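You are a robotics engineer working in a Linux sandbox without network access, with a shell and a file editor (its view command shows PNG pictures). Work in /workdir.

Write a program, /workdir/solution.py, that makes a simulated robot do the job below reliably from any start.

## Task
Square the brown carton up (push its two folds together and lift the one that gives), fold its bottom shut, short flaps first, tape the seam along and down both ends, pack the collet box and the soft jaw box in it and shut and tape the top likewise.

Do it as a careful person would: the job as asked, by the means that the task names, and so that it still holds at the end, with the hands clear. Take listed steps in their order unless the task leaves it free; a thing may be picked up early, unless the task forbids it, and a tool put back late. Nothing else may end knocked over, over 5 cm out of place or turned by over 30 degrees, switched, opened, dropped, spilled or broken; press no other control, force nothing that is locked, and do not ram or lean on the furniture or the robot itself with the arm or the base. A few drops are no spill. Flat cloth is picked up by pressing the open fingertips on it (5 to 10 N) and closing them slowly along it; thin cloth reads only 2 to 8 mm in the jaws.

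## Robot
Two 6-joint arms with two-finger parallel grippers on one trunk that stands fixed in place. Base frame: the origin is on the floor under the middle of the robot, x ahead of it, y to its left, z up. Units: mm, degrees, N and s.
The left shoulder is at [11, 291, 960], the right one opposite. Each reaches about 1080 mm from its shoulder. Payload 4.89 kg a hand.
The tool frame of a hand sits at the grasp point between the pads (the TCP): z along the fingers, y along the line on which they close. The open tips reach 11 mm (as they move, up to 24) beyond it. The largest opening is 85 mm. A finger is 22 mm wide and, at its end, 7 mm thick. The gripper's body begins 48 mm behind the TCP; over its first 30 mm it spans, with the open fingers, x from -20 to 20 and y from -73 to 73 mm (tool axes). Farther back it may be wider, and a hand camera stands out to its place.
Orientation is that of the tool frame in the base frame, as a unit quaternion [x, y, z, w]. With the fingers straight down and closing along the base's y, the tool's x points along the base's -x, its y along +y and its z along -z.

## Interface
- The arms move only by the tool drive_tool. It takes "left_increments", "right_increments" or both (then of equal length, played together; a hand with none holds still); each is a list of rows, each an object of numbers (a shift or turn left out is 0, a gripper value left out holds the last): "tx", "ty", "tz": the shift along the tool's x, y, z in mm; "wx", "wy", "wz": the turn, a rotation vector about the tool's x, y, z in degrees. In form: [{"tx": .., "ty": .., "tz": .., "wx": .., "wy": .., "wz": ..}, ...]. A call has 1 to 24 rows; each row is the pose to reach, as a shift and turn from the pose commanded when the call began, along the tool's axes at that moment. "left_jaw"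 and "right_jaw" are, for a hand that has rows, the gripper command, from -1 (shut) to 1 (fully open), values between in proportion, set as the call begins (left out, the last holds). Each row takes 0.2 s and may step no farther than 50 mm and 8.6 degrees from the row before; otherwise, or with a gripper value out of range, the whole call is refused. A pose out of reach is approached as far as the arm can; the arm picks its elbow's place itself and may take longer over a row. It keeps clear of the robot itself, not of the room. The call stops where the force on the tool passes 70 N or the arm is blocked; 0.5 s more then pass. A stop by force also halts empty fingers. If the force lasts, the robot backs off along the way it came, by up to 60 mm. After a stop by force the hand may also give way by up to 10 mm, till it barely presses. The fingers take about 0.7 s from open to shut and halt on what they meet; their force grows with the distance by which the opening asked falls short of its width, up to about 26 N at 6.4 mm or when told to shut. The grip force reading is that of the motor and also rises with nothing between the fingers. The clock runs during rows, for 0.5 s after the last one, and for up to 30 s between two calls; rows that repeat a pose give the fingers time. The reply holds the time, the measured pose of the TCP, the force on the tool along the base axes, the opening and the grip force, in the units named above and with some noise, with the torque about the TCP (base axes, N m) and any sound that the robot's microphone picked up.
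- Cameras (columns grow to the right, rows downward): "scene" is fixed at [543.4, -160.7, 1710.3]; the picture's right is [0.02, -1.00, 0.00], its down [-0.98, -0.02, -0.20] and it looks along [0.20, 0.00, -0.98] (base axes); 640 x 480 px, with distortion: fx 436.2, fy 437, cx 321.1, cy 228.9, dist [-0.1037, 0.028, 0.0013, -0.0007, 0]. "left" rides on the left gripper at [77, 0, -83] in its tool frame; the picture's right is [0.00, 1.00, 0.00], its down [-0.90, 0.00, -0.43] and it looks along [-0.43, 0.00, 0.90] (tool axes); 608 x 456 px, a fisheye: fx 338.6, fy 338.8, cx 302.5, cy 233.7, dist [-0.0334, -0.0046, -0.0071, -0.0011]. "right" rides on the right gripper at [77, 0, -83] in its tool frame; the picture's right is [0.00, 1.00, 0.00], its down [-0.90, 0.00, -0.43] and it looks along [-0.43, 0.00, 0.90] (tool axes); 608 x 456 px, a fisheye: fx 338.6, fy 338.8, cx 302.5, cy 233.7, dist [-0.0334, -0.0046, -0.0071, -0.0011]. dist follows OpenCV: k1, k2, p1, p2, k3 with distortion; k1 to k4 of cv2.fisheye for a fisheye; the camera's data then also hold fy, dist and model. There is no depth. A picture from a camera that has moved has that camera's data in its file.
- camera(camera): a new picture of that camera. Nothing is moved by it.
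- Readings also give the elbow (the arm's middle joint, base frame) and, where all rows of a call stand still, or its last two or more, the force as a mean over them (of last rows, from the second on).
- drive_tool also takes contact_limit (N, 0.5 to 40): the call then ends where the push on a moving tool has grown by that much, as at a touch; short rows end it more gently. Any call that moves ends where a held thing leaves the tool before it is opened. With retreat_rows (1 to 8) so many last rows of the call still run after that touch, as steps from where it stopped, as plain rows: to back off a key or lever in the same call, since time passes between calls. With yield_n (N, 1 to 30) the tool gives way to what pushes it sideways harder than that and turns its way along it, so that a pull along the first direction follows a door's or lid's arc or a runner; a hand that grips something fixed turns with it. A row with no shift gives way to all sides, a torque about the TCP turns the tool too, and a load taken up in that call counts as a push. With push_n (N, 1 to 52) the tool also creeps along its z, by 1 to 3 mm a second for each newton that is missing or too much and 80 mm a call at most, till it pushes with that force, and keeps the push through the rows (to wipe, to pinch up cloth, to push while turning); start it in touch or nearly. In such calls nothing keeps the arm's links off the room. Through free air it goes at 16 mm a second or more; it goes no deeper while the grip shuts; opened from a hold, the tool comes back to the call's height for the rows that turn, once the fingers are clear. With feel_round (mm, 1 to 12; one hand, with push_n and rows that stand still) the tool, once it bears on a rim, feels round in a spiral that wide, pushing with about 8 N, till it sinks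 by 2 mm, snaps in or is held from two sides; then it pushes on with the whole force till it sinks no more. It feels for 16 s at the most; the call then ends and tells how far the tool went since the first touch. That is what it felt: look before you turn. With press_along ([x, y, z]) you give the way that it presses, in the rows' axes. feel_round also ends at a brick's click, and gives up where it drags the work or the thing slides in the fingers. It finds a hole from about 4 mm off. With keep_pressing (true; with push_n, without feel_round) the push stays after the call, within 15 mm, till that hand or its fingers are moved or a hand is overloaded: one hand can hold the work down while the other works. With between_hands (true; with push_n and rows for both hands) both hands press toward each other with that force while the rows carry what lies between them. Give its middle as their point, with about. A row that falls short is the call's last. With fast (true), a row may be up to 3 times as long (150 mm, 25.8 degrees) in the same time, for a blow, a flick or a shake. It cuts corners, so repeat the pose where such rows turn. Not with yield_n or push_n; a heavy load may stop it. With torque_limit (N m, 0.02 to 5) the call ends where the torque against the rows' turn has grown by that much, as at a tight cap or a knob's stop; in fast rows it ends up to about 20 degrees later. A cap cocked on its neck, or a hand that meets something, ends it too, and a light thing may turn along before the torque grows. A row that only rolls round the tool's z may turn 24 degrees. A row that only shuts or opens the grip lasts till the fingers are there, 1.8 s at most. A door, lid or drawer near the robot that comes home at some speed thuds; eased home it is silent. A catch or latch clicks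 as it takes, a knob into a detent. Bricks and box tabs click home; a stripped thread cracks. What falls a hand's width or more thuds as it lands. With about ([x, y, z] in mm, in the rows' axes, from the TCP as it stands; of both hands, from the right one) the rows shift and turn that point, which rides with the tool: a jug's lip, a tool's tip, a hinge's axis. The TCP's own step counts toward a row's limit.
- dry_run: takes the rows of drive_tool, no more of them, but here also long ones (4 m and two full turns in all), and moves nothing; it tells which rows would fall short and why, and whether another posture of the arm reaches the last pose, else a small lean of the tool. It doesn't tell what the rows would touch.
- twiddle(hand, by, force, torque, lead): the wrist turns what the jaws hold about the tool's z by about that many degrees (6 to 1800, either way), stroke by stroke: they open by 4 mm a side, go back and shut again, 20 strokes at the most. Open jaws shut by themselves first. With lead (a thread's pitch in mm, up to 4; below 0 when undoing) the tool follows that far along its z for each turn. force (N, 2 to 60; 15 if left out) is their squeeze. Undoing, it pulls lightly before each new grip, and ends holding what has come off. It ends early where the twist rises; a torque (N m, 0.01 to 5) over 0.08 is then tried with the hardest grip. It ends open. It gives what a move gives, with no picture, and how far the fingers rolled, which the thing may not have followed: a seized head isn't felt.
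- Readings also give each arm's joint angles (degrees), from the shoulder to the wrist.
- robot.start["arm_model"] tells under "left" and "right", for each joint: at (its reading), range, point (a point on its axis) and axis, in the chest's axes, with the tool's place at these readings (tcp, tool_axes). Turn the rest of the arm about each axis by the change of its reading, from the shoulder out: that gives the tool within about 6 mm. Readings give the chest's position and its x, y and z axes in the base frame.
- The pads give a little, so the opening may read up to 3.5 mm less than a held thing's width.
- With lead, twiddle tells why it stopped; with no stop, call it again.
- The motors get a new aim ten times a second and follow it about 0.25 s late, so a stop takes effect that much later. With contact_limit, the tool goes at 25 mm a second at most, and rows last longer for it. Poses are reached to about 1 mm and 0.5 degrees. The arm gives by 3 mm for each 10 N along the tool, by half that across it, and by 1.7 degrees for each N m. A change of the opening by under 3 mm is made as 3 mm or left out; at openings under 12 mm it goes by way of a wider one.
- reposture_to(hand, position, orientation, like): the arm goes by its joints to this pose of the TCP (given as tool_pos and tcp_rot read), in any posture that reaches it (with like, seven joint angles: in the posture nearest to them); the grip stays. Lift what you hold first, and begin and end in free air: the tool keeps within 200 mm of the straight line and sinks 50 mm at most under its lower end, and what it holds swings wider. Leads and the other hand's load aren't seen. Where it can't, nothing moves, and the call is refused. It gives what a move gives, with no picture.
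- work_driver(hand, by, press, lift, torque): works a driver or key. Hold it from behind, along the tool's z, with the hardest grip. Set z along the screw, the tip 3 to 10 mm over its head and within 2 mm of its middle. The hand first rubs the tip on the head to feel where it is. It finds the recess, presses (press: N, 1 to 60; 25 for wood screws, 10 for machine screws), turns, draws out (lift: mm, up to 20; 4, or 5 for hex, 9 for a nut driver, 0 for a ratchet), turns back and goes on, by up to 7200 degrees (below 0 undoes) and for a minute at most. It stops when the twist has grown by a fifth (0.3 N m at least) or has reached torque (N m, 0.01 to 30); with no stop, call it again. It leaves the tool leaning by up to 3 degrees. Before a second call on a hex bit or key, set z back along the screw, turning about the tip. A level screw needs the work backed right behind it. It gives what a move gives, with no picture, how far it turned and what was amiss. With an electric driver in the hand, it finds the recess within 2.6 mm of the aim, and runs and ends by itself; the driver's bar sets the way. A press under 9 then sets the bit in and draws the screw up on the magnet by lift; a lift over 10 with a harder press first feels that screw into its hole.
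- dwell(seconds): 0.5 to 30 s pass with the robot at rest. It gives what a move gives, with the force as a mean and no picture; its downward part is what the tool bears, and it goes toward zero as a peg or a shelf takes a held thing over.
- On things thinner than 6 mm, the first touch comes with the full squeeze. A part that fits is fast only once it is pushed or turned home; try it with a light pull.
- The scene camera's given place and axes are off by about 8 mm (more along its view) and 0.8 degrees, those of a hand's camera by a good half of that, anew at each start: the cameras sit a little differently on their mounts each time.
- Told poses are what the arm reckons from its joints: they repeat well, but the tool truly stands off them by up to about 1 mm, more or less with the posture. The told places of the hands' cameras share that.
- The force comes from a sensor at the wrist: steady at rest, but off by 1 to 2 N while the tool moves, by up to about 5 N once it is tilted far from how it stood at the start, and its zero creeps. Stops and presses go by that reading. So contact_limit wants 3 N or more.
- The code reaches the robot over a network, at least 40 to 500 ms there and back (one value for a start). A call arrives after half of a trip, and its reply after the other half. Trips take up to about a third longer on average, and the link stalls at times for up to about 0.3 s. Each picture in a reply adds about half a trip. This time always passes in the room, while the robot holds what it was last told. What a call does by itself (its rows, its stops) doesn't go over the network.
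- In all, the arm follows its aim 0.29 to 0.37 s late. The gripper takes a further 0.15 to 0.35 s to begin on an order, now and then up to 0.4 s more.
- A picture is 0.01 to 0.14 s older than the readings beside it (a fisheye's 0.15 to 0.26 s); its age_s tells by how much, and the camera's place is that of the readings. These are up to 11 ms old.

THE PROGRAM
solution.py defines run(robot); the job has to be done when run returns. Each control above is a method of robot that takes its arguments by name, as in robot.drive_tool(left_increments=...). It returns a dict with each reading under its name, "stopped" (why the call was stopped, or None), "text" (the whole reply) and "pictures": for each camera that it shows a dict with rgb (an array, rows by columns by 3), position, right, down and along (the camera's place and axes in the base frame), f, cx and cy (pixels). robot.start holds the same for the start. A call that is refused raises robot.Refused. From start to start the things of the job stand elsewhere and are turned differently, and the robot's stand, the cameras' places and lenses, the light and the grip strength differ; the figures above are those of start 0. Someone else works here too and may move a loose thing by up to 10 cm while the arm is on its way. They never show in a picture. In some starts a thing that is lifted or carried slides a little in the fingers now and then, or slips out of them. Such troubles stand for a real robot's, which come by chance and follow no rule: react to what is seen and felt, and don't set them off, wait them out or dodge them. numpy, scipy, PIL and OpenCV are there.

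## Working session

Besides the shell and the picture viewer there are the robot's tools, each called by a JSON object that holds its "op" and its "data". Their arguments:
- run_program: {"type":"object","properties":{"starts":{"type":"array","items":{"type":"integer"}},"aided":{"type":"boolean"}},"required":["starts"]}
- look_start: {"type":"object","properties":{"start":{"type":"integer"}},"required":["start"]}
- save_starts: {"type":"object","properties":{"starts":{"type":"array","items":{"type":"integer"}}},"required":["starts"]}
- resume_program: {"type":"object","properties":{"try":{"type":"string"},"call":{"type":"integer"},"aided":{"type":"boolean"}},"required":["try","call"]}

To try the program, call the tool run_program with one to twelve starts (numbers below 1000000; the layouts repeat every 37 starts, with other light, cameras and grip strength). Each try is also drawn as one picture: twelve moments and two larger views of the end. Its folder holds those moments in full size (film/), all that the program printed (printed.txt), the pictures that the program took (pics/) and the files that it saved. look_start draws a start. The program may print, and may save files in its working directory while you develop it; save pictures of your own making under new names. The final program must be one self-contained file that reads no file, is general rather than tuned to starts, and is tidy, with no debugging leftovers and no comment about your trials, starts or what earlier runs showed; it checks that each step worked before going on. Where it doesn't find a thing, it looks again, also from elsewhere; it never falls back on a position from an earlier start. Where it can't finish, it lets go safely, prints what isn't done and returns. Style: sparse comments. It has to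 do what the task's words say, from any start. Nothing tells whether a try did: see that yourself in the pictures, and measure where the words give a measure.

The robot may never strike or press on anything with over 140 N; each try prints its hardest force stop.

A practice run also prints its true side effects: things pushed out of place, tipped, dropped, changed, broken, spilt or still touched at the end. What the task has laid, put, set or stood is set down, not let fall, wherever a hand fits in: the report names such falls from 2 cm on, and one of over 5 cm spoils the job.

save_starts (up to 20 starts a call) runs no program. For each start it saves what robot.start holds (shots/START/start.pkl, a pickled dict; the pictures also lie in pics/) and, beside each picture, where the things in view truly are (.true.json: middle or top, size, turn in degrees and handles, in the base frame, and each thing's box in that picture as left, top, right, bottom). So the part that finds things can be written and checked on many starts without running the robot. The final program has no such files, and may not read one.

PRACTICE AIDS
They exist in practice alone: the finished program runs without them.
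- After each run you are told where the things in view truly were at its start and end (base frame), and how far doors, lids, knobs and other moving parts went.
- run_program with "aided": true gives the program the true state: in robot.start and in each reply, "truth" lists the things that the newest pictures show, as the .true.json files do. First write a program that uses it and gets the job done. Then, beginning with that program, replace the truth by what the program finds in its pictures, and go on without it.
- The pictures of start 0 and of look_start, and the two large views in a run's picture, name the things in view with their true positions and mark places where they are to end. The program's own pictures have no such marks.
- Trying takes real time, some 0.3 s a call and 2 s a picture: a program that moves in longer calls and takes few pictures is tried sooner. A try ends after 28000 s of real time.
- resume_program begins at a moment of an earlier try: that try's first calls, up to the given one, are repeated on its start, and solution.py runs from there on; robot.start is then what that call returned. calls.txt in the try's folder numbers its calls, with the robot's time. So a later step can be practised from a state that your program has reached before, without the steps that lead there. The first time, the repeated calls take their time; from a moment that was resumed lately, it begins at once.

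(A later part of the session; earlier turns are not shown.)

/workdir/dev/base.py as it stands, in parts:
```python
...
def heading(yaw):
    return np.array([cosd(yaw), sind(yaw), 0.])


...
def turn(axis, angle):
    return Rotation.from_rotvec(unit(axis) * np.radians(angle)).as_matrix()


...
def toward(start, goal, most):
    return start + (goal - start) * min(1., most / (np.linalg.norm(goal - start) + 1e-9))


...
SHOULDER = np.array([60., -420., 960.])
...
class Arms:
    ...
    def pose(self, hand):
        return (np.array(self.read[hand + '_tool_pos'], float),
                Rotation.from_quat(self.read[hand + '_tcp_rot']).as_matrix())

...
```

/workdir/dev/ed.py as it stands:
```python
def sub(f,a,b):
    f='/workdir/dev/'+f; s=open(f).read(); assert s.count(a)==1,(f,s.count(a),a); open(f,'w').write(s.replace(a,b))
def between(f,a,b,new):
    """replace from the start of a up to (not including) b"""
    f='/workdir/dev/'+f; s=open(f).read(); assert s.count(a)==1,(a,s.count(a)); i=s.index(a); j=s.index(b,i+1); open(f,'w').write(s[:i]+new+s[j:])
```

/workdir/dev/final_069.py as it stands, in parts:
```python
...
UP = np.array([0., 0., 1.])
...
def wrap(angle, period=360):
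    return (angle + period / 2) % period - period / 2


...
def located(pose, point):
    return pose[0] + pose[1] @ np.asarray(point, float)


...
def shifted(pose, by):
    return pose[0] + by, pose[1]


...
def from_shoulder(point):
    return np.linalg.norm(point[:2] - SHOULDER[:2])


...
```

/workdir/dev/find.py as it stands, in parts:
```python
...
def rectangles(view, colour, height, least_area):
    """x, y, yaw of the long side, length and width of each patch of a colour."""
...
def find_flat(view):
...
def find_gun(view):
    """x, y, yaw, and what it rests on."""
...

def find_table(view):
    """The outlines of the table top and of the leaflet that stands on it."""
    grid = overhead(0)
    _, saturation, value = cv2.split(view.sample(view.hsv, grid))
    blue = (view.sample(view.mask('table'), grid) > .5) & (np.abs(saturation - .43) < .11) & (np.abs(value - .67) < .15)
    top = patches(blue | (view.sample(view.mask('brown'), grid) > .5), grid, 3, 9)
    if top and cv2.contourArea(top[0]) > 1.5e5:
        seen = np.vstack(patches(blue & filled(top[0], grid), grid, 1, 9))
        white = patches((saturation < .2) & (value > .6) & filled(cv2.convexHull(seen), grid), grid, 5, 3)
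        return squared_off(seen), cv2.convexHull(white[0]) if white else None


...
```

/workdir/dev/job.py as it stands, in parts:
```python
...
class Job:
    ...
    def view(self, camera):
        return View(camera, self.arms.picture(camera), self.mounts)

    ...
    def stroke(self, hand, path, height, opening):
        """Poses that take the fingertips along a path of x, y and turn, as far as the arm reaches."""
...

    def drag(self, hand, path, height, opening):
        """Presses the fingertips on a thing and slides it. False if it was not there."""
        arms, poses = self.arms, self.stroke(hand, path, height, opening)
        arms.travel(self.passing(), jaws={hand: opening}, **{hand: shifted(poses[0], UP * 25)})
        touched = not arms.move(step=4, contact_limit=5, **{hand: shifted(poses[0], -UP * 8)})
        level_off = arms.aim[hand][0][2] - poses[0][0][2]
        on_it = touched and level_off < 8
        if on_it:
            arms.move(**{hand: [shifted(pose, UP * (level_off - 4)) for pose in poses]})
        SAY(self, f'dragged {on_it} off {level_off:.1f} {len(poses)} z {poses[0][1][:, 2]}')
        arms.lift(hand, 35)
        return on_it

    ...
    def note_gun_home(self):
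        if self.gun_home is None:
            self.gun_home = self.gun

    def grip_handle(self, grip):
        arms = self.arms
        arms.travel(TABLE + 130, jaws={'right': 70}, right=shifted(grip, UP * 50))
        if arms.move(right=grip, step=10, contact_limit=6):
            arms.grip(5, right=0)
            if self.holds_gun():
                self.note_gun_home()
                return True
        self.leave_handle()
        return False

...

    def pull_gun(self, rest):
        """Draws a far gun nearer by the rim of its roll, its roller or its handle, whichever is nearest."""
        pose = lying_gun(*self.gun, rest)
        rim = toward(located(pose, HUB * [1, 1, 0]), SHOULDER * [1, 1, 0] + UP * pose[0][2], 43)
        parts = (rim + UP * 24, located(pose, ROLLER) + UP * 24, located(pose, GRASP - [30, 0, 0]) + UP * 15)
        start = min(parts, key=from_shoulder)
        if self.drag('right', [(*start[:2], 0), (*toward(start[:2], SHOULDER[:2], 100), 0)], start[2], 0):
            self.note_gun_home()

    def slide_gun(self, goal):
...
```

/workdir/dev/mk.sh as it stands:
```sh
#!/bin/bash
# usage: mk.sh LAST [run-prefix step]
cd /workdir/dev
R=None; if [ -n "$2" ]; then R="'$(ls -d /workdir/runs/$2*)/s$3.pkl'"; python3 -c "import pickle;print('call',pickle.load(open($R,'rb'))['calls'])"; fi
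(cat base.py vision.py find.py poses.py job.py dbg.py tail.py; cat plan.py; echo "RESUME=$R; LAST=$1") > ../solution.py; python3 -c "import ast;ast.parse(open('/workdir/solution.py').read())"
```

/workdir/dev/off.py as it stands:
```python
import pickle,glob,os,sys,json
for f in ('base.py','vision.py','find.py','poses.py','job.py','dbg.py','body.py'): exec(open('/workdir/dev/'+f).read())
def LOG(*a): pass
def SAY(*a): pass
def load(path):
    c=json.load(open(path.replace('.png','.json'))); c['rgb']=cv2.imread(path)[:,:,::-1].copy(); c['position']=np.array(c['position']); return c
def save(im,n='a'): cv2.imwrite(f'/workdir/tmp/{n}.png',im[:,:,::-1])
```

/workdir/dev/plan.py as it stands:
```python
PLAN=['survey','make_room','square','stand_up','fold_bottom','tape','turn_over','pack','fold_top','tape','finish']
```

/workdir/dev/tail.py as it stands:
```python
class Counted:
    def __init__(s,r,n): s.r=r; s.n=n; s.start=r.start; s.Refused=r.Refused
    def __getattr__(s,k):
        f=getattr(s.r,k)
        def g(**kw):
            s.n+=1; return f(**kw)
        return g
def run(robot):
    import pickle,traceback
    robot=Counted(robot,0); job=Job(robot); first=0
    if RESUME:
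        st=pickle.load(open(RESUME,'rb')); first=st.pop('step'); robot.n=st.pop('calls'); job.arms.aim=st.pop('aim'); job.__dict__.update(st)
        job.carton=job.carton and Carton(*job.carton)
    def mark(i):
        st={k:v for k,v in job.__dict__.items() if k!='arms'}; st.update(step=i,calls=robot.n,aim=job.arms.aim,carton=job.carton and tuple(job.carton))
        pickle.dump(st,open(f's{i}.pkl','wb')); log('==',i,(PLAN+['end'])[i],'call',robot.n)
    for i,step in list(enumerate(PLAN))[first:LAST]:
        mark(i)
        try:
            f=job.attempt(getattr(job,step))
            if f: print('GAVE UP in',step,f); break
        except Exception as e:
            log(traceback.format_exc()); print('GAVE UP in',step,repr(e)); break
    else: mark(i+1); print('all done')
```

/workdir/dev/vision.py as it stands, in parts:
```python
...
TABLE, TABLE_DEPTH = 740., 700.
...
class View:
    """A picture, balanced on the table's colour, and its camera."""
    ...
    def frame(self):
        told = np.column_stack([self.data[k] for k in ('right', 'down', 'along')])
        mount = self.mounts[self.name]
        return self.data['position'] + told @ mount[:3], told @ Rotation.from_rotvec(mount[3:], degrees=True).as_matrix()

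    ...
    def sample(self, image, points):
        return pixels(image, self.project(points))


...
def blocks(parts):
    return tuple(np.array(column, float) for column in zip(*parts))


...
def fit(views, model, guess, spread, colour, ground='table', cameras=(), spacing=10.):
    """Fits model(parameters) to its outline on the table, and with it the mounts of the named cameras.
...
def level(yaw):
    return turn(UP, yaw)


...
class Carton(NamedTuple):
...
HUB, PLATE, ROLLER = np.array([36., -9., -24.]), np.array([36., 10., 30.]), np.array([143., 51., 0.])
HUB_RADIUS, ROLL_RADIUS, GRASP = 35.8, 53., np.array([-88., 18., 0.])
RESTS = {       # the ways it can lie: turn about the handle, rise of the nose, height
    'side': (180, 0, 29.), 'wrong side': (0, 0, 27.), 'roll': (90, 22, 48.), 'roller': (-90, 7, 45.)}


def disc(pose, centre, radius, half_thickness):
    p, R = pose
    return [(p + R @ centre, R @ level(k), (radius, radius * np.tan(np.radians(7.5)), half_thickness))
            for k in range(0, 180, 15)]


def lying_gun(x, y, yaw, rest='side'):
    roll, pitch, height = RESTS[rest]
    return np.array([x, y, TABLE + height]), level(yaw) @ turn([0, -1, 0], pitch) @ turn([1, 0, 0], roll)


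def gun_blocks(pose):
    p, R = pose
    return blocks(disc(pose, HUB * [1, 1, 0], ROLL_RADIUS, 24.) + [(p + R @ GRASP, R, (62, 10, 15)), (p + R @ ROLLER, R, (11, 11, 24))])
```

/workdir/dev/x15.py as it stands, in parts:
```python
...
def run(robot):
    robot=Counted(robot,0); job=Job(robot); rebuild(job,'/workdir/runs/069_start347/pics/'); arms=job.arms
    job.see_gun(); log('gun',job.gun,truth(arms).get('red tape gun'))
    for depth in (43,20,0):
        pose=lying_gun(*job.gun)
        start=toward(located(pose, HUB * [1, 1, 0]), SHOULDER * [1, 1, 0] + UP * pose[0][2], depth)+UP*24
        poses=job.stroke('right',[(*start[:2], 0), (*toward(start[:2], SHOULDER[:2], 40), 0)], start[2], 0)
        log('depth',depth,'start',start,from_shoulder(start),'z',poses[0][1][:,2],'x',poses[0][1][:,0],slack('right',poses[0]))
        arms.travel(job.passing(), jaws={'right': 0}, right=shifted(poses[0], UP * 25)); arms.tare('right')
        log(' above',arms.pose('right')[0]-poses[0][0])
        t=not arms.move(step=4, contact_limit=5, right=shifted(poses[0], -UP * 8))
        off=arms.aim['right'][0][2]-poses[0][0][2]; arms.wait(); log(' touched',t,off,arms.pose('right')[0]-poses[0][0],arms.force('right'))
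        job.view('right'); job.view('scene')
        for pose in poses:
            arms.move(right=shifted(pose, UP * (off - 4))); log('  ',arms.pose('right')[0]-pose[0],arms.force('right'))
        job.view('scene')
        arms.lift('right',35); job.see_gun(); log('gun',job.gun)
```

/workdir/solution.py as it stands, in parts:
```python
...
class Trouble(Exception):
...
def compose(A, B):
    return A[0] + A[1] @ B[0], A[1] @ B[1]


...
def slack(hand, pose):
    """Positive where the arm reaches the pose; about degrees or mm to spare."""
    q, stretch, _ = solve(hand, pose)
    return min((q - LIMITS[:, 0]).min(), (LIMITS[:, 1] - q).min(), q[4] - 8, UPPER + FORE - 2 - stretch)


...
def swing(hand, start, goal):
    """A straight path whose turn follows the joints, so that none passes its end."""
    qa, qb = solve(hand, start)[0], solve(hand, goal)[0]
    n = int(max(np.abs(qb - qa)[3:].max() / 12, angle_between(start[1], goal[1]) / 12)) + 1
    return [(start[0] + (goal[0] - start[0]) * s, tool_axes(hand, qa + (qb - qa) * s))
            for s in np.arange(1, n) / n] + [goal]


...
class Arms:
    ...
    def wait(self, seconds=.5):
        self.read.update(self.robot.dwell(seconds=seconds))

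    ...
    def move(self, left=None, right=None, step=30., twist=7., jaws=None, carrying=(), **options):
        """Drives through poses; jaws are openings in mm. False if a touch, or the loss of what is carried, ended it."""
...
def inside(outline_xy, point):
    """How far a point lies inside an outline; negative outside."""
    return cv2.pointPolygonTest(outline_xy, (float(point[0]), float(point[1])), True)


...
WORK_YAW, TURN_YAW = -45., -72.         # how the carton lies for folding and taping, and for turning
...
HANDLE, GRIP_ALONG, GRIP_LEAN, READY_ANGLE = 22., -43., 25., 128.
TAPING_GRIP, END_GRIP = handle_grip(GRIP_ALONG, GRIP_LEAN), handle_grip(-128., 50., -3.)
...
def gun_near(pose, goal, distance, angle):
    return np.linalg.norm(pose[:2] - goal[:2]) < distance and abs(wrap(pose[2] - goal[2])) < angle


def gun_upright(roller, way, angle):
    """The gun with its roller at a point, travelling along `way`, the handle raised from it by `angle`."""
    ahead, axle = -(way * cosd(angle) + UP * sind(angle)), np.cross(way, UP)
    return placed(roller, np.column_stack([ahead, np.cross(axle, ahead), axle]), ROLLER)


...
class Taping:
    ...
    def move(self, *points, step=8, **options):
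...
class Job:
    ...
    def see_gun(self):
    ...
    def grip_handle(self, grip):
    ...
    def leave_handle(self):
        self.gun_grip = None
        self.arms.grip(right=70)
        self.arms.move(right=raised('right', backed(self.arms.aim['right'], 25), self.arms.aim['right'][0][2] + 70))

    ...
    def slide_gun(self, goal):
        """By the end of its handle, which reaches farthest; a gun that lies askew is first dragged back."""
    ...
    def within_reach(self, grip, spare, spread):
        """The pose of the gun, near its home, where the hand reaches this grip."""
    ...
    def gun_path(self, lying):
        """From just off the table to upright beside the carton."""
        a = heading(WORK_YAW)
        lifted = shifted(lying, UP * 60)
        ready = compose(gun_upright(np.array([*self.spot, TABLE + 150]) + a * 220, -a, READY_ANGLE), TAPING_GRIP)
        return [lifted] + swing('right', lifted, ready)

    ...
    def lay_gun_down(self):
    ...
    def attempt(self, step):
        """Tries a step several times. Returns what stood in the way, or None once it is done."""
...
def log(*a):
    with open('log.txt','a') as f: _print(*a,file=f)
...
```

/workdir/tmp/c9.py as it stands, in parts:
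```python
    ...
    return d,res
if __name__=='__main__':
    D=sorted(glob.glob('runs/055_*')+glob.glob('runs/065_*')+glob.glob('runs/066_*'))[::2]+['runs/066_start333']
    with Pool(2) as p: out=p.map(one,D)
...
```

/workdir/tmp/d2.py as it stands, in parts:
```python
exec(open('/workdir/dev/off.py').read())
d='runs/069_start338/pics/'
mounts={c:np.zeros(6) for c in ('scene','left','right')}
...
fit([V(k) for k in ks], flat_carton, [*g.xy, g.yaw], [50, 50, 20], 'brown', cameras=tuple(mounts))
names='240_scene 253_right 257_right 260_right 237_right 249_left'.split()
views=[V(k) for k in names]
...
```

View /workdir/tmp/a.png

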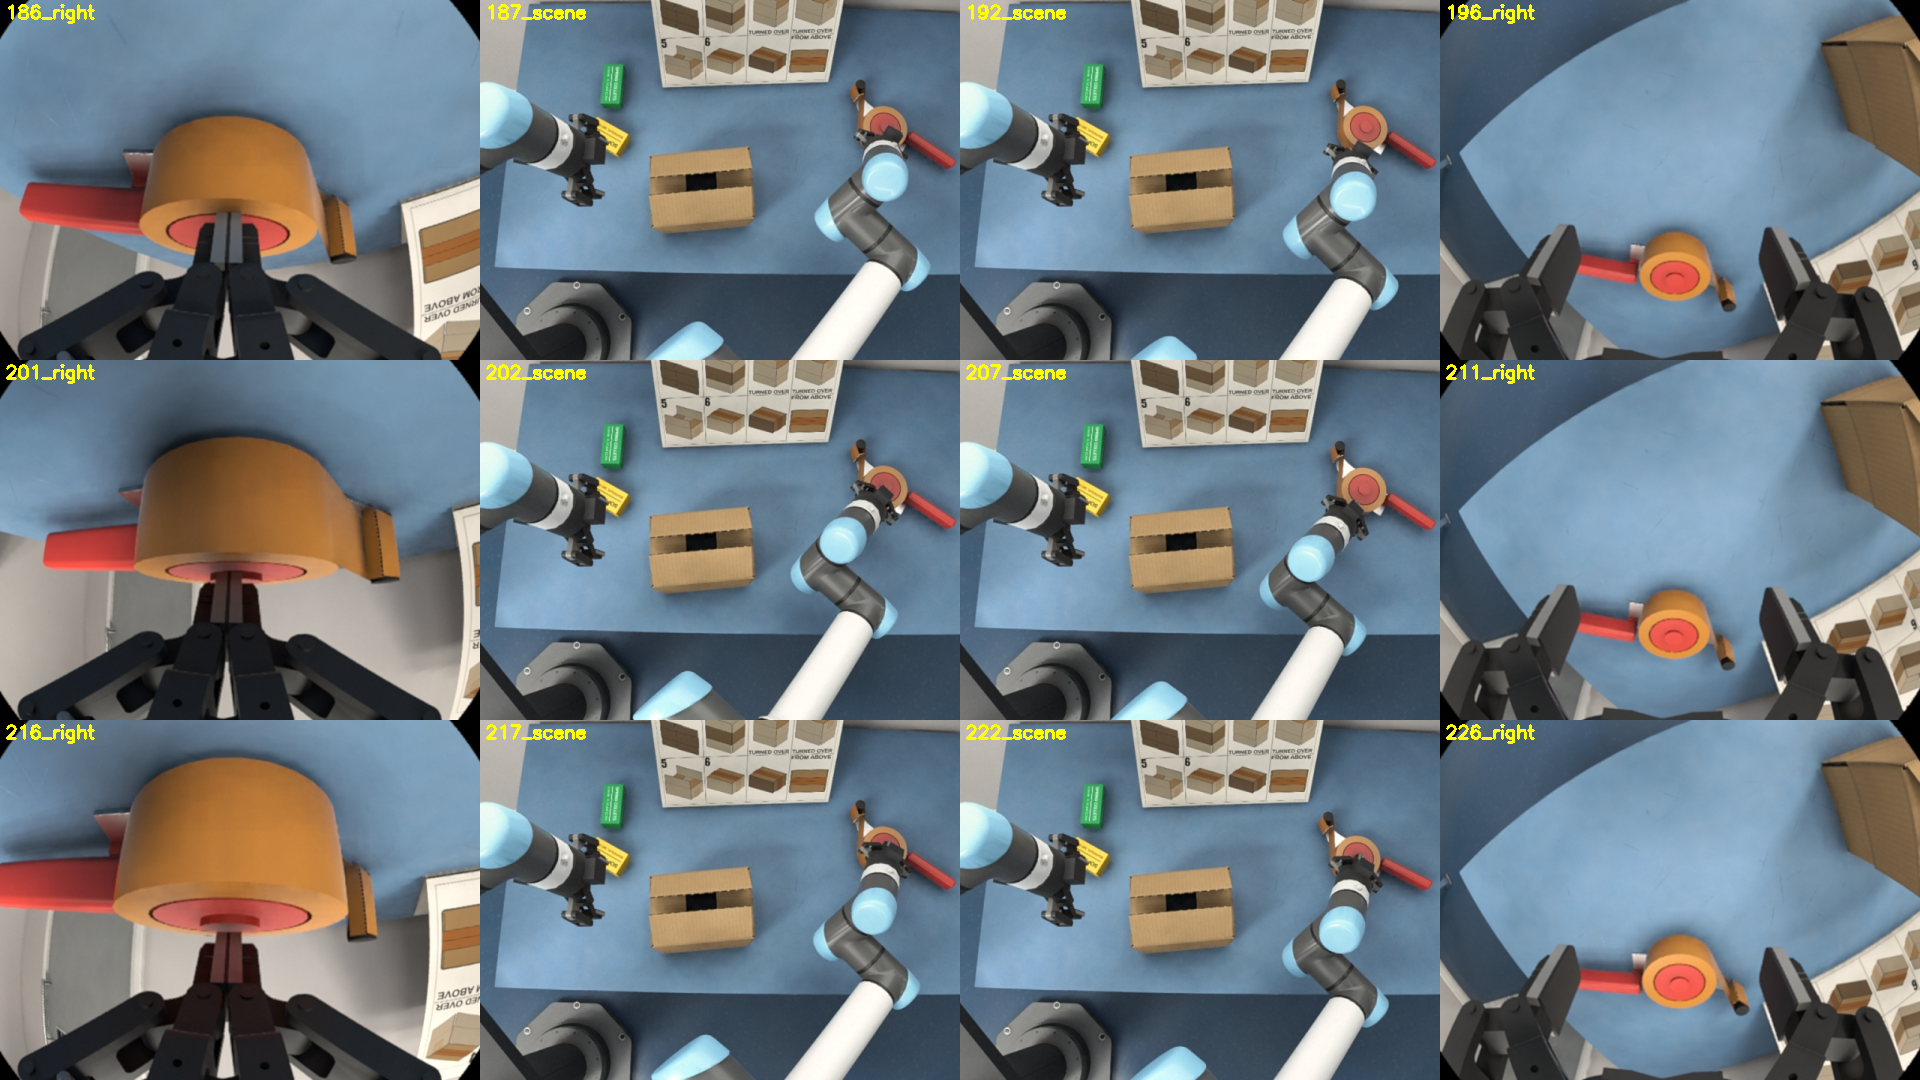

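```bash
cd /workdir; cat > tmp/d3.py <<'E'
exec(open('/workdir/dev/off.py').read())
def cal(d,n=13):
    mounts={c:np.zeros(6) for c in ('scene','left','right')}
    V=lambda k: View(k.split('_')[1],load(d+k+'.png'),mounts)
    ks=sorted(os.path.basename(f)[:-4] for f in glob.glob(d+'*.png'))
    g=find_flat(V(ks[3]))
    fit([V(k) for k in ks[4:n]], flat_carton, [*g.xy, g.yaw], [50, 50, 20], 'brown', cameras=tuple(mounts))
    return V
def rect(v,pose,z,S=2.5):
    xs,ys=np.meshgrid(np.arange(-170,180,1/S),np.arange(100,-80,-1/S))
    P=pose[0]+np.stack([xs,ys,xs*0+z],-1)@pose[1].T
    im=np.ascontiguousarray(v.sample(v.data['rgb'],P))
    for x in range(-150,180,25): cv2.line(im,(int((x+170)*S),0),(int((x+170)*S),8),(255,255,0)); cv2.putText(im,str(x),(int((x+170)*S)-12,22),0,.4,(255,255,0))
    for y in range(-75,100,25): cv2.line(im,(0,int((100-y)*S)),(8,int((100-y)*S)),(255,255,0)); cv2.putText(im,str(y),(10,int((100-y)*S)+4),0,.4,(255,255,0))
    for x in range(-150,180,25):
        for y in range(-75,100,25): cv2.circle(im,(int((x+170)*S),int((100-y)*S)),1,(255,255,0),-1)
    return im
if __name__=='__main__':
  ims=[]
  V=cal('runs/069_start338/pics/')
  nose=(np.array([945.3,-213.7,TABLE+84.2]), level(129.9)@turn([0,-1,0],-48.3)@turn([1,0,0],91))
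  ims+=[rect(V('237_right'),nose,-24),rect(V('260_right'),nose,-24)]
  v=V('213_right'); p=lying_gun(*find_gun(v)[0]); ims+=[rect(v,p,-24),rect(v,p,28)]
  V=cal('runs/069_start347/pics/'); v=V('247_scene'); p=lying_gun(*find_gun(v)[0]); ims+=[rect(v,p,-24),rect(v,p,28)]
  save(np.vstack([np.hstack(ims[i:i+2]) for i in range(0,6,2)]))
E
python3 tmp/d3.py; ls runs/062*/pics | tr '\n' ' ' | cut -c1-1500
```

```text
473_right.json 473_right.png 476_right.json 476_right.png 485_right.json 485_right.png 493_right.json 493_right.png 501_right.json 501_right.png 507_right.json 507_right.png 517_right.json 517_right.png 526_right.json 526_right.png 541_right.json 541_right.png 549_right.json 549_right.png 556_right.json 556_right.png 565_right.json 565_right.png 573_right.json 573_right.png 588_right.json 588_right.png 597_right.json 597_right.png 604_right.json 604_right.png 607_right.json 607_right.png 610_scene.json 610_scene.png 613_right.json 613_right.png 615_scene.json 615_scene.png 618_right.json 618_right.png 627_right.json 627_right.png 639_scene.json 639_scene.png 643_left.json 643_left.png 644_right.json 644_right.png 647_right.json 647_right.png 655_right.json 655_right.png 666_right.json 666_right.png 
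```

View /workdir/tmp/a.png

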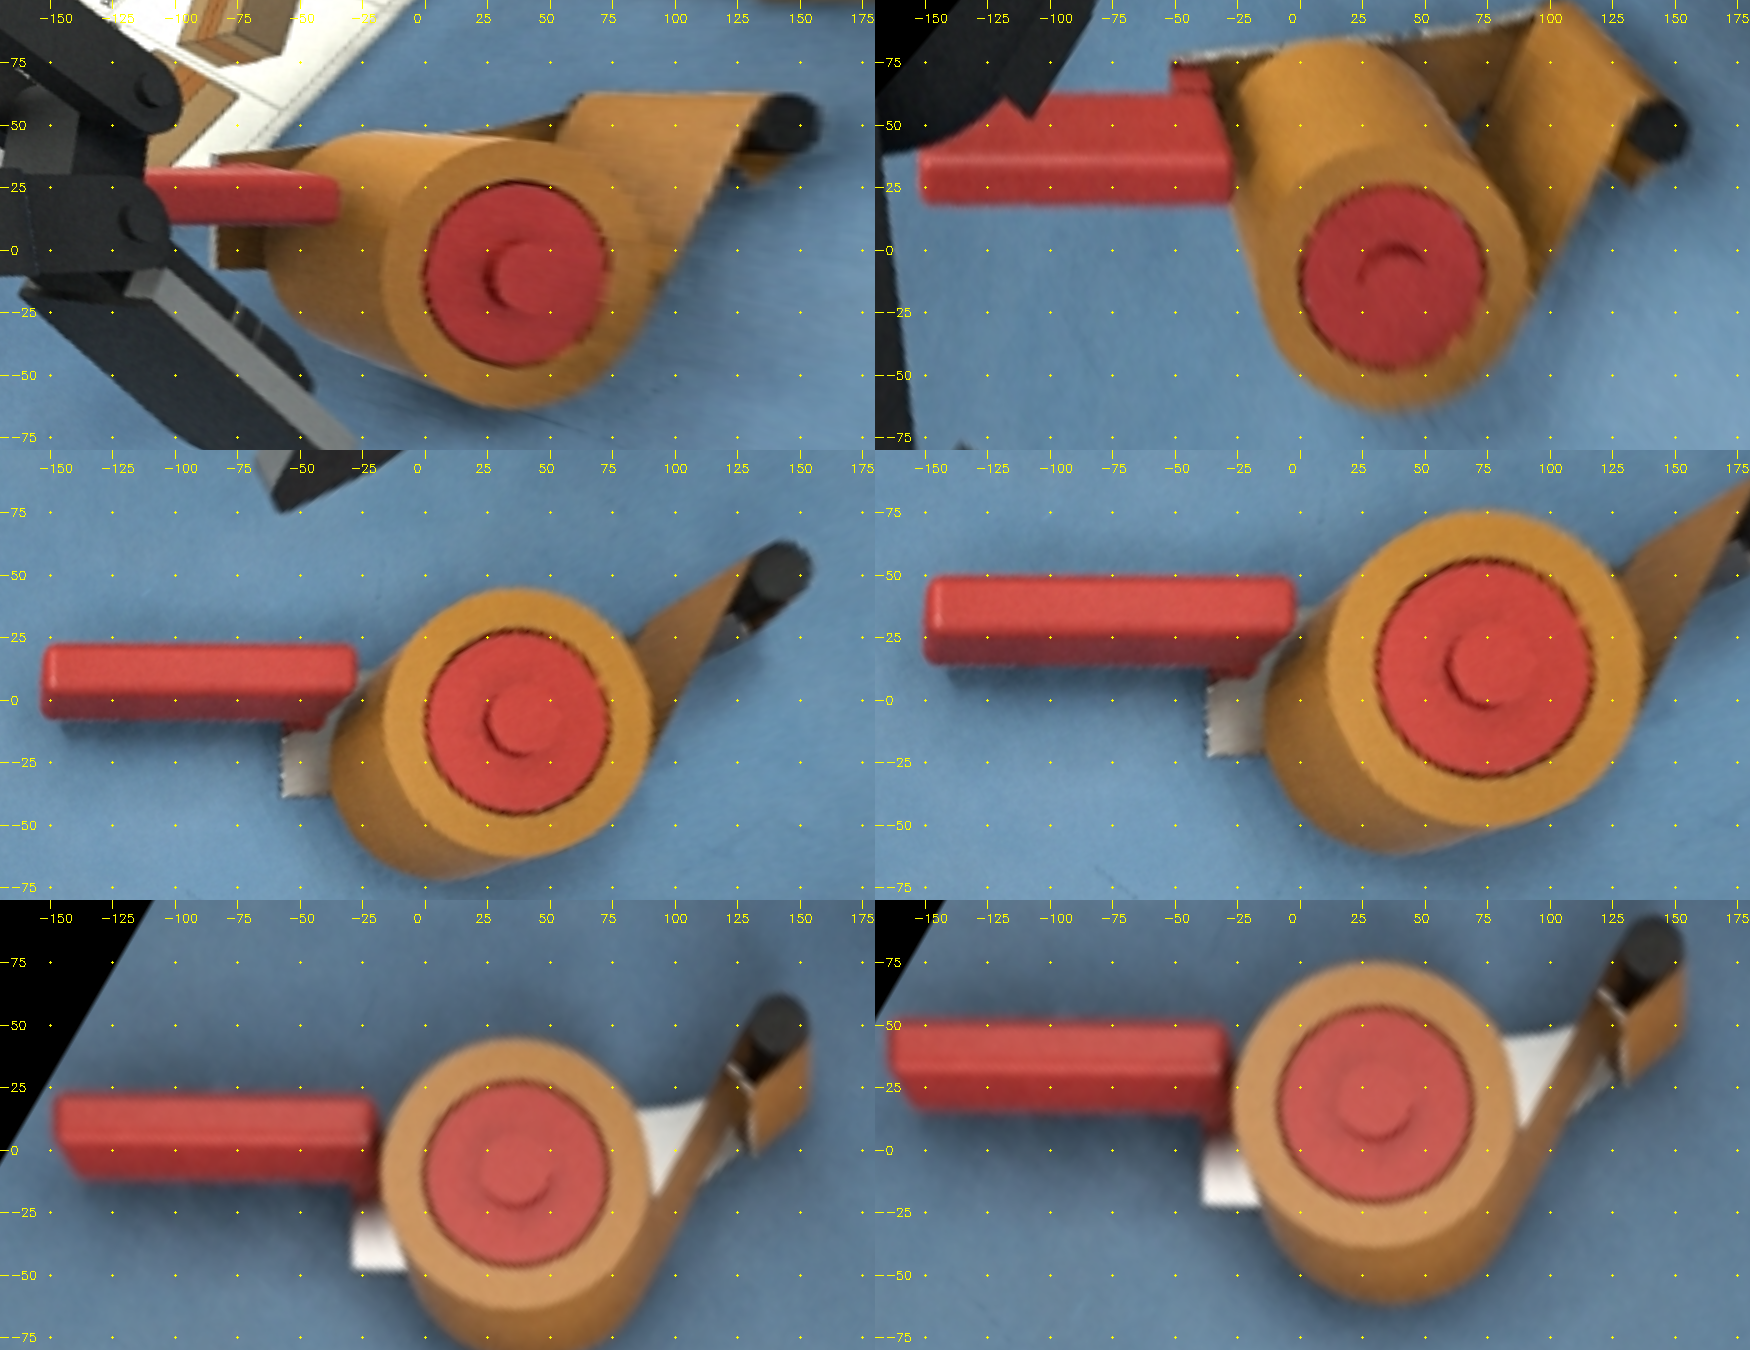

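```bash
cd /workdir/dev; cp job.py job_069.py; cp find.py find_069.py; grep -n "self.drag(" job.py; grep -n "RESTS\|def gun_blocks\|def find_gun" *.py | grep -v "final_\|job_\|find_0"; sed -n '/def free_box/,/def take_box/p;/def slide_flat/,/def lift_fold/p' job.py; cat ed.py
cat > /workdir/tmp/d4.py <<'E'
exec(open('/workdir/dev/off.py').read())
job=Job.__new__(Job); job.leaflet=None; job.carton=Carton(np.array([690.,-40]),-45,1,88)
for ang in (-10,0,10,20):
  for h in (793,784):
    out=[]
    for d in range(1070,1111,5):
        s=SHOULDER[:2]+heading(ang)[:2]*d
        try: P=job.stroke('right',[(*s,0),(*toward(s,SHOULDER[:2],100),0)],h,0); out.append(f'{d}:{len(P)}/{np.degrees(np.arccos(-P[0][1][2,2])):.0f}')
        except Trouble: out.append(f'{d}:X')
    print(ang,h,*out)
E
python3 /workdir/tmp/d4.py
```

```text
309:        self.drag('left', [(*pose[:2], 0), (*goal, 0)], TABLE + size[2], 20)
420:            if self.drag('right', path, TABLE + 2 * BOARD, 85):
801:        if self.drag('right', path, start[2], opening):
811:        if self.drag('right', [(*start[:2], 0), (*toward(start[:2], SHOULDER[:2], 100), 0)], start[2], 0):
find.py:88:def find_gun(view):
find.py:92:        for yaw, rest in product((way, way + 180), RESTS) if length > 1.5 * width else ():
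vision.py:267:RESTS = {       # the ways it can lie: turn about the handle, rise of the nose, height
vision.py:278:    roll, pitch, height = RESTS[rest]
vision.py:282:def gun_blocks(pose):
vision_066.py:256:RESTS = {       # the ways it can lie: turn about the handle, rise of the nose, height
vision_066.py:267:    roll, pitch, height = RESTS[rest]
vision_066.py:271:def gun_blocks(pose):
    def free_box(self, name):
        """Slides a box away from what keeps the fingers from it."""
        pose, size = self.boxes[name]
        others = [self.boxes[other][0][:2] for other in self.loose_boxes() if other != name]

        def space(p):
            return min(self.clearance(np.array([*p, TABLE])) - 40, inside(self.table, p) - 30,
                       *(np.linalg.norm(p - other) - 70 for other in others))
        goal = max((pose[:2] + 50 * heading(way)[:2] for way in range(0, 360, 20)), key=space)
        self.drag('left', [(*pose[:2], 0), (*goal, 0)], TABLE + size[2], 20)

    def take_box(self, name):
    def slide_flat(self):
        """Slides the flat carton to the work spot, turning it where it has room. It lags behind the fingers' turn."""
        self.go_home('left')
        goal = self.spot + heading(WORK_YAW)[:2] * WIDE
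        for _ in range(8):
            self.see_flat()
            start, spin = self.carton.xy, wrap(WORK_YAW - self.carton.yaw)
            LOG(self, 'flat', start, self.carton.yaw)
            if np.linalg.norm(start - goal) < 15 and abs(spin) < 5:
                return
            path = [(*(start + (goal - start) * s), 1.3 * spin * t) for s, t in ((0, 0), (.7, .2), (1, .6), (1, 1))]
            if self.drag('right', path, TABLE + 2 * BOARD, 85):
                self.carton = Carton(goal, WORK_YAW)
        raise Trouble('the flat carton does not come to the work spot')

    def lift_fold(self):
def sub(f,a,b):
    f='/workdir/dev/'+f; s=open(f).read(); assert s.count(a)==1,(f,s.count(a),a); open(f,'w').write(s.replace(a,b))
def between(f,a,b,new):
    """replace from the start of a up to (not including) b"""
    f='/workdir/dev/'+f; s=open(f).read(); assert s.count(a)==1,(a,s.count(a)); i=s.index(a); j=s.index(b,i+1); open(f,'w').write(s[:i]+new+s[j:])
-10 793 1070:8/50 1075:8/60 1080:8/60 1085:X 1090:X 1095:X 1100:X 1105:X 1110:X
-10 784 1070:8/50 1075:8/60 1080:8/60 1085:X 1090:X 1095:X 1100:X 1105:X 1110:X
0 793 1070:8/50 1075:8/50 1080:8/60 1085:X 1090:X 1095:X 1100:X 1105:X 1110:X
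0 784 1070:8/50 1075:8/60 1080:8/60 1085:X 1090:X 1095:X 1100:X 1105:X 1110:X
10 793 1070:8/50 1075:8/50 1080:8/60 1085:X 1090:X 1095:X 1100:X 1105:X 1110:X
10 784 1070:8/50 1075:8/60 1080:8/60 1085:X 1090:X 1095:X 1100:X 1105:X 1110:X
20 793 1070:8/50 1075:8/60 1080:8/60 1085:X 1090:X 1095:X 1100:X 1105:X 1110:X
20 784 1070:8/50 1075:8/60 1080:8/60 1085:X 1090:X 1095:X 1100:X 1105:X 1110:X
```

```bash
cd /workdir/dev; cp vision.py vision_069.py; python3 - <<'E'
exec(open('/workdir/dev/ed.py').read())
sub('vision.py',"""    'side': (180, 0, 29.), 'wrong side': (0, 0, 27.), 'roll': (90, 22, 48.), 'roller': (-90, 7, 45.)}""",
"""    'side': (180, 0, 29.), 'wrong side': (0, 0, 27.),
    'roll and tail': (90, 22, 48.), 'roll and roller': (90, -48, 85.), 'roller and tail': (-90, 7, 45.)}""")
sub('vision.py',"""    return blocks(disc(pose, HUB * [1, 1, 0], ROLL_RADIUS, 24.) + [(p + R @ GRASP, R, (62, 10, 15)), (p + R @ ROLLER, R, (11, 11, 24))])""",
"""    handle, roller, tape = (p + R @ GRASP, R, (62, 10, 15)), (p + R @ ROLLER, R, (11, 11, 24)), (p + R @ [107, 11, 0], R @ level(61), (50, .5, 24))
    return blocks(disc(pose, HUB * [1, 1, 0], ROLL_RADIUS, 24.) + [handle, roller, tape])""")
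between('find.py','def find_gun(view):','def find_table','''def gun_by_handle(eye, ends, rest):
    """x, y, yaw of a gun that rests so, with its handle's tail and root in line with the eye and these points."""
    heights = [located(lying_gun(0, 0, 0, rest), GRASP + [s, 0, 0])[2] for s in (-62, 62)]
    tail, root = (eye + (end - eye) * (height - eye[2]) / (end[2] - eye[2]) for end, height in zip(ends, heights))
    yaw = np.degrees(np.arctan2(root[1] - tail[1], root[0] - tail[0]))
    return [*((tail + root) / 2 - lying_gun(0, 0, yaw, rest)[1] @ GRASP)[:2], yaw]


def find_gun(view):
    """x, y, yaw, and what it rests on."""
    fits = []
    for x, y, way, length, width in rectangles(view, 'red', 35, 1500):
        for yaw, rest in product((way, way + 180), RESTS) if length > 1.5 * width else ():
            ends = [x, y, TABLE + 35] + np.outer([-.5, .5], heading(yaw)) * (length - width / 3)
            guess = gun_by_handle(view.frame()[0], ends, rest)
            pose, agree, against = fit([view], lambda p: gun_blocks(lying_gun(*p, rest)), guess, [50, 50, 20], 'warm')
            if agree > 18 and against < .35:
                fits.append((agree * (1 - against), np.array([*pose[:2], wrap(pose[2])]), rest))
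    return max(fits, key=lambda f: f[0])[1:] if fits else None


''')
sub('job.py',"def drag(self, hand, path, height, opening):","def drag(self, hand, path, height, opening, press=5):")
sub('job.py',"contact_limit=5, **{hand: shifted(poses[0], -UP * 8)})","contact_limit=press, **{hand: shifted(poses[0], -UP * 1.6 * press)})")
sub('job.py',"UP * (level_off - 4))","UP * (level_off - .8 * press))")
sub('job.py',"self.drag('right', path, start[2], opening):","self.drag('right', path, start[2], opening, 9):")
between('job.py',"    def pull_gun(self, rest):","            self.note_gun_home()\n\n    def slide_gun",'''    def pull_gun(self, rest):
        """Draws a far gun nearer by its hub, or else by the next best part in reach. It tilts under a press elsewhere."""
        pose = lying_gun(*self.gun, rest)
        hub = located(pose, HUB * [1, 1, 0])
        tops = [toward(hub, SHOULDER * [1, 1, 0] + UP * hub[2], off) + UP * 24 for off in (0, 12, 24, 36)]
        tops += [located(pose, GRASP + [s, 0, 0]) + UP * 15 for s in (40, 0, -45)] + [located(pose, ROLLER) + UP * 24]
        start = min(tops, key=lambda top: max(from_shoulder(top), 1076))
        if self.drag('right', [(*start[:2], 0), (*toward(start[:2], SHOULDER[:2], 100), 0)], start[2], 0, 11):
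''')
E
cat > /workdir/tmp/d5.py <<'E'
import sys
exec(open('/workdir/tmp/d3.py').read().split("if __name__")[0])
new_find=find_gun; new_blocks=gun_blocks; new_rests=dict(RESTS)
src=open('/workdir/dev/final_069.py').read(); old={}; exec(src,old)
from multiprocessing import Pool
def one(run):
    d=run+'/pics/'; out=[]
    try: V=cal(d,13 if run>'runs/069' else 11)
    except Exception as e: return [run+' nocal']
    ks=sorted(os.path.basename(f)[:-4] for f in glob.glob(d+'*.png'))[11:]
    for k in ks[:70]:
        if 'left' in k: continue
        v=V(k)
        if 'right' in k and v.data['position'][2]<1060: continue
        a,b=old['find_gun'](v),find_gun(v)
        if a is None and b is None: out.append('none'); continue
        if a is None or b is None or np.abs(a[0]-b[0]).max()>2 or (a[1]=='side')!=(b[1]=='side'): out.append(f'{run} {k} {a} {b}')
        else: out.append('same')
    return out
runs=sorted(glob.glob('runs/069_*')+glob.glob('runs/066_*'))
with Pool(8) as P: R=sum(P.map(one,runs),[])
print(R.count('same'),R.count('none'))
L=[r for r in R if r not in('same','none')]; print(len(L)); print('\n'.join(l.replace('array','') for l in L[:60]))
E
cd /workdir; nproc; time OMP_NUM_THREADS=1 python3 tmp/d5.py
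```

```text
2
199 168
16
runs/069_start338 240_scene None (([ 944.4, -213. ,  130.3]), 'roll and roller')
runs/069_start338 257_right None (([ 944.9, -213.4,  130.3]), 'roll and roller')
runs/069_start338 260_right None (([ 944.4, -214. ,  130.8]), 'roll and roller')
runs/069_start338 265_scene None (([ 944.4, -213. ,  130.3]), 'roll and roller')
runs/069_start338 293_scene None (([ 944.4, -213. ,  130.3]), 'roll and roller')
runs/069_start338 313_right None (([ 944. , -213.8,  130.8]), 'roll and roller')
runs/069_start338 318_scene None (([ 944.4, -213. ,  130.3]), 'roll and roller')
runs/069_start338 328_scene None (([ 944.4, -213. ,  130.3]), 'roll and roller')
runs/069_start338 344_right None (([ 944.9, -213.7,  130.3]), 'roll and roller')
runs/069_start338 348_right None (([ 944.3, -213.7,  130.7]), 'roll and roller')
runs/069_start338 353_scene None (([ 944.4, -213. ,  130.3]), 'roll and roller')
runs/069_start338 363_scene None (([ 944.4, -213. ,  130.3]), 'roll and roller')
runs/069_start344 399_right None (([1022.9, -300.7,  171.1]), 'roll and tail')
runs/069_start344 404_right None (([1021.6, -301.1,  171.3]), 'roll and tail')
runs/069_start344 409_right None (([1019.2, -300.4,  171.7]), 'roll and tail')
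runs/069_start345 125_right None (([1044.2, -253.4,   14. ]), 'roll and roller')
real	6m48.337s
user	12m8.569s
sys	0m5.845s
```

```bash
cd /workdir; python3 - <<'E'
import cv2,numpy as np
a=[cv2.imread(f) for f in ('runs/069_start344/pics/399_right.png','runs/069_start345/pics/125_right.png')]
cv2.imwrite('tmp/a.png',np.hstack(a))
E
```

```text
(no output)
```

View /workdir/tmp/a.png

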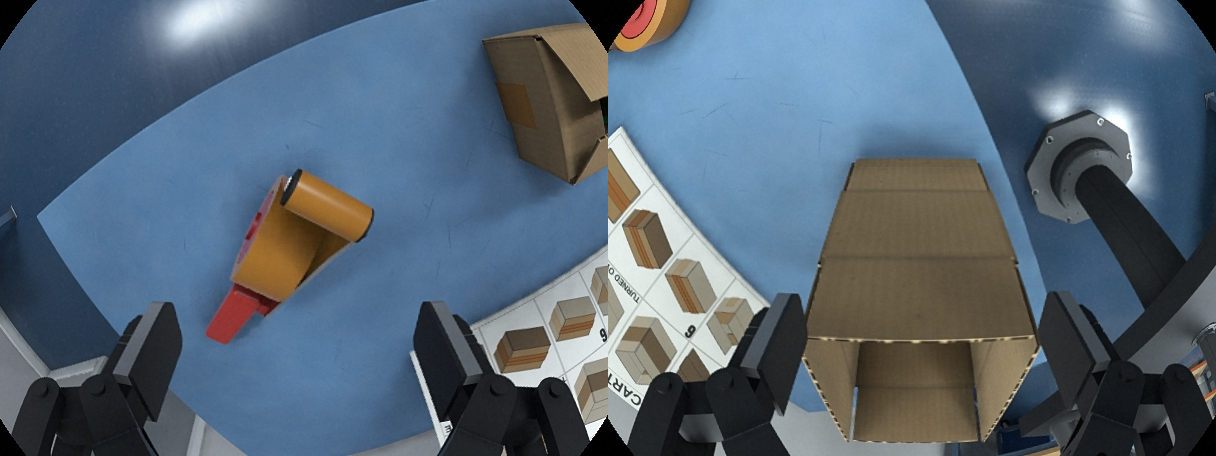

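```bash
cd /workdir/dev; cat > x16.py <<'E'

RNG=np.random.default_rng()
def new_path(self, lying, roller=150):
    a = heading(WORK_YAW)
    lifted = shifted(lying, UP * 60)
    ready = compose(gun_upright(np.array([*self.spot, TABLE + roller]) + a * 220, -a, READY_ANGLE), TAPING_GRIP)
    nearer = np.array([*ready[0][:2], lifted[0][2]]), lifted[1]
    return [lifted, nearer] + swing('right', nearer, ready)
def drop_once(self,variant,f):
    arms=self.arms
    for _ in range(10):
        self.see_gun()
        grip = compose(lying_gun(*self.gun), TAPING_GRIP)
        goal = self.within_reach(TAPING_GRIP, 25, [50, 50, 30])
        if slack('right', grip) < 10 or not gun_near(self.gun, goal, 120, 35):
            self.slide_gun(goal)
        elif self.grip_handle(grip):
            break
    else: raise Trouble('the tape gun could not be taken')
    if f is None: self.leave_handle(); return
    self.gun_grip=TAPING_GRIP
    way=self.gun_path(grip) if variant==0 else new_path(self,grip,90)
    rows=arms.rows({'right':way},35,8)['right']; k=max(int(len(rows)*f),2)
    if arms.move(right=rows[:k],step=50,twist=8.5,carrying=['right']):
        arms.move(right=(rows[k:k+6]+[rows[-1]]*3)[:6],step=50,twist=8.5,jaws={'right':30},carrying=['right']); kind='forced'
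    else: kind='NATURAL'
    arms.wait(1.)
    if arms.width('right')>8: self.gun_grip=None; self.leave_handle()
    else: self.lay_gun_down()
    log('DROP',variant,round(f,2),kind,f"t{arms.read['clock']:.0f}")
def drops(self):
    a,v=level(WORK_YAW)[:2,:2].T; real=self.see_gun; state={'new':False}
    def traced(found_fn):
        def g(view):
            r=found_fn(view)
            if r and state['new']:
                state['new']=False
                log('LANDED',r[1],'u,v',((r[0][:2]-self.spot)@np.array([a,v]).T).round(),'yaw',round(r[0][2]),'reach',round(from_shoulder(r[0])),'inside',round(inside(self.table,r[0])))
            return r
        return g
    globals()['find_gun']=traced(find_gun)
    first=int(RNG.integers(2))
    for i in range(9):
        f=self.attempt(lambda: drop_once(self,(i+first)%2,RNG.uniform(.15,.95) if i<8 else None))
        if f: print('GAVE UP after drop',i,f); log('GAVE UP',f); return
        state['new']=i<8
    print('8 drops recovered',self.attempt(self.finish))
Job.drops=drops
PLAN=PLAN[:5]+['drops']
E
./mk.sh 6; cat x16.py >> ../solution.py
```

```text
(no output)
```

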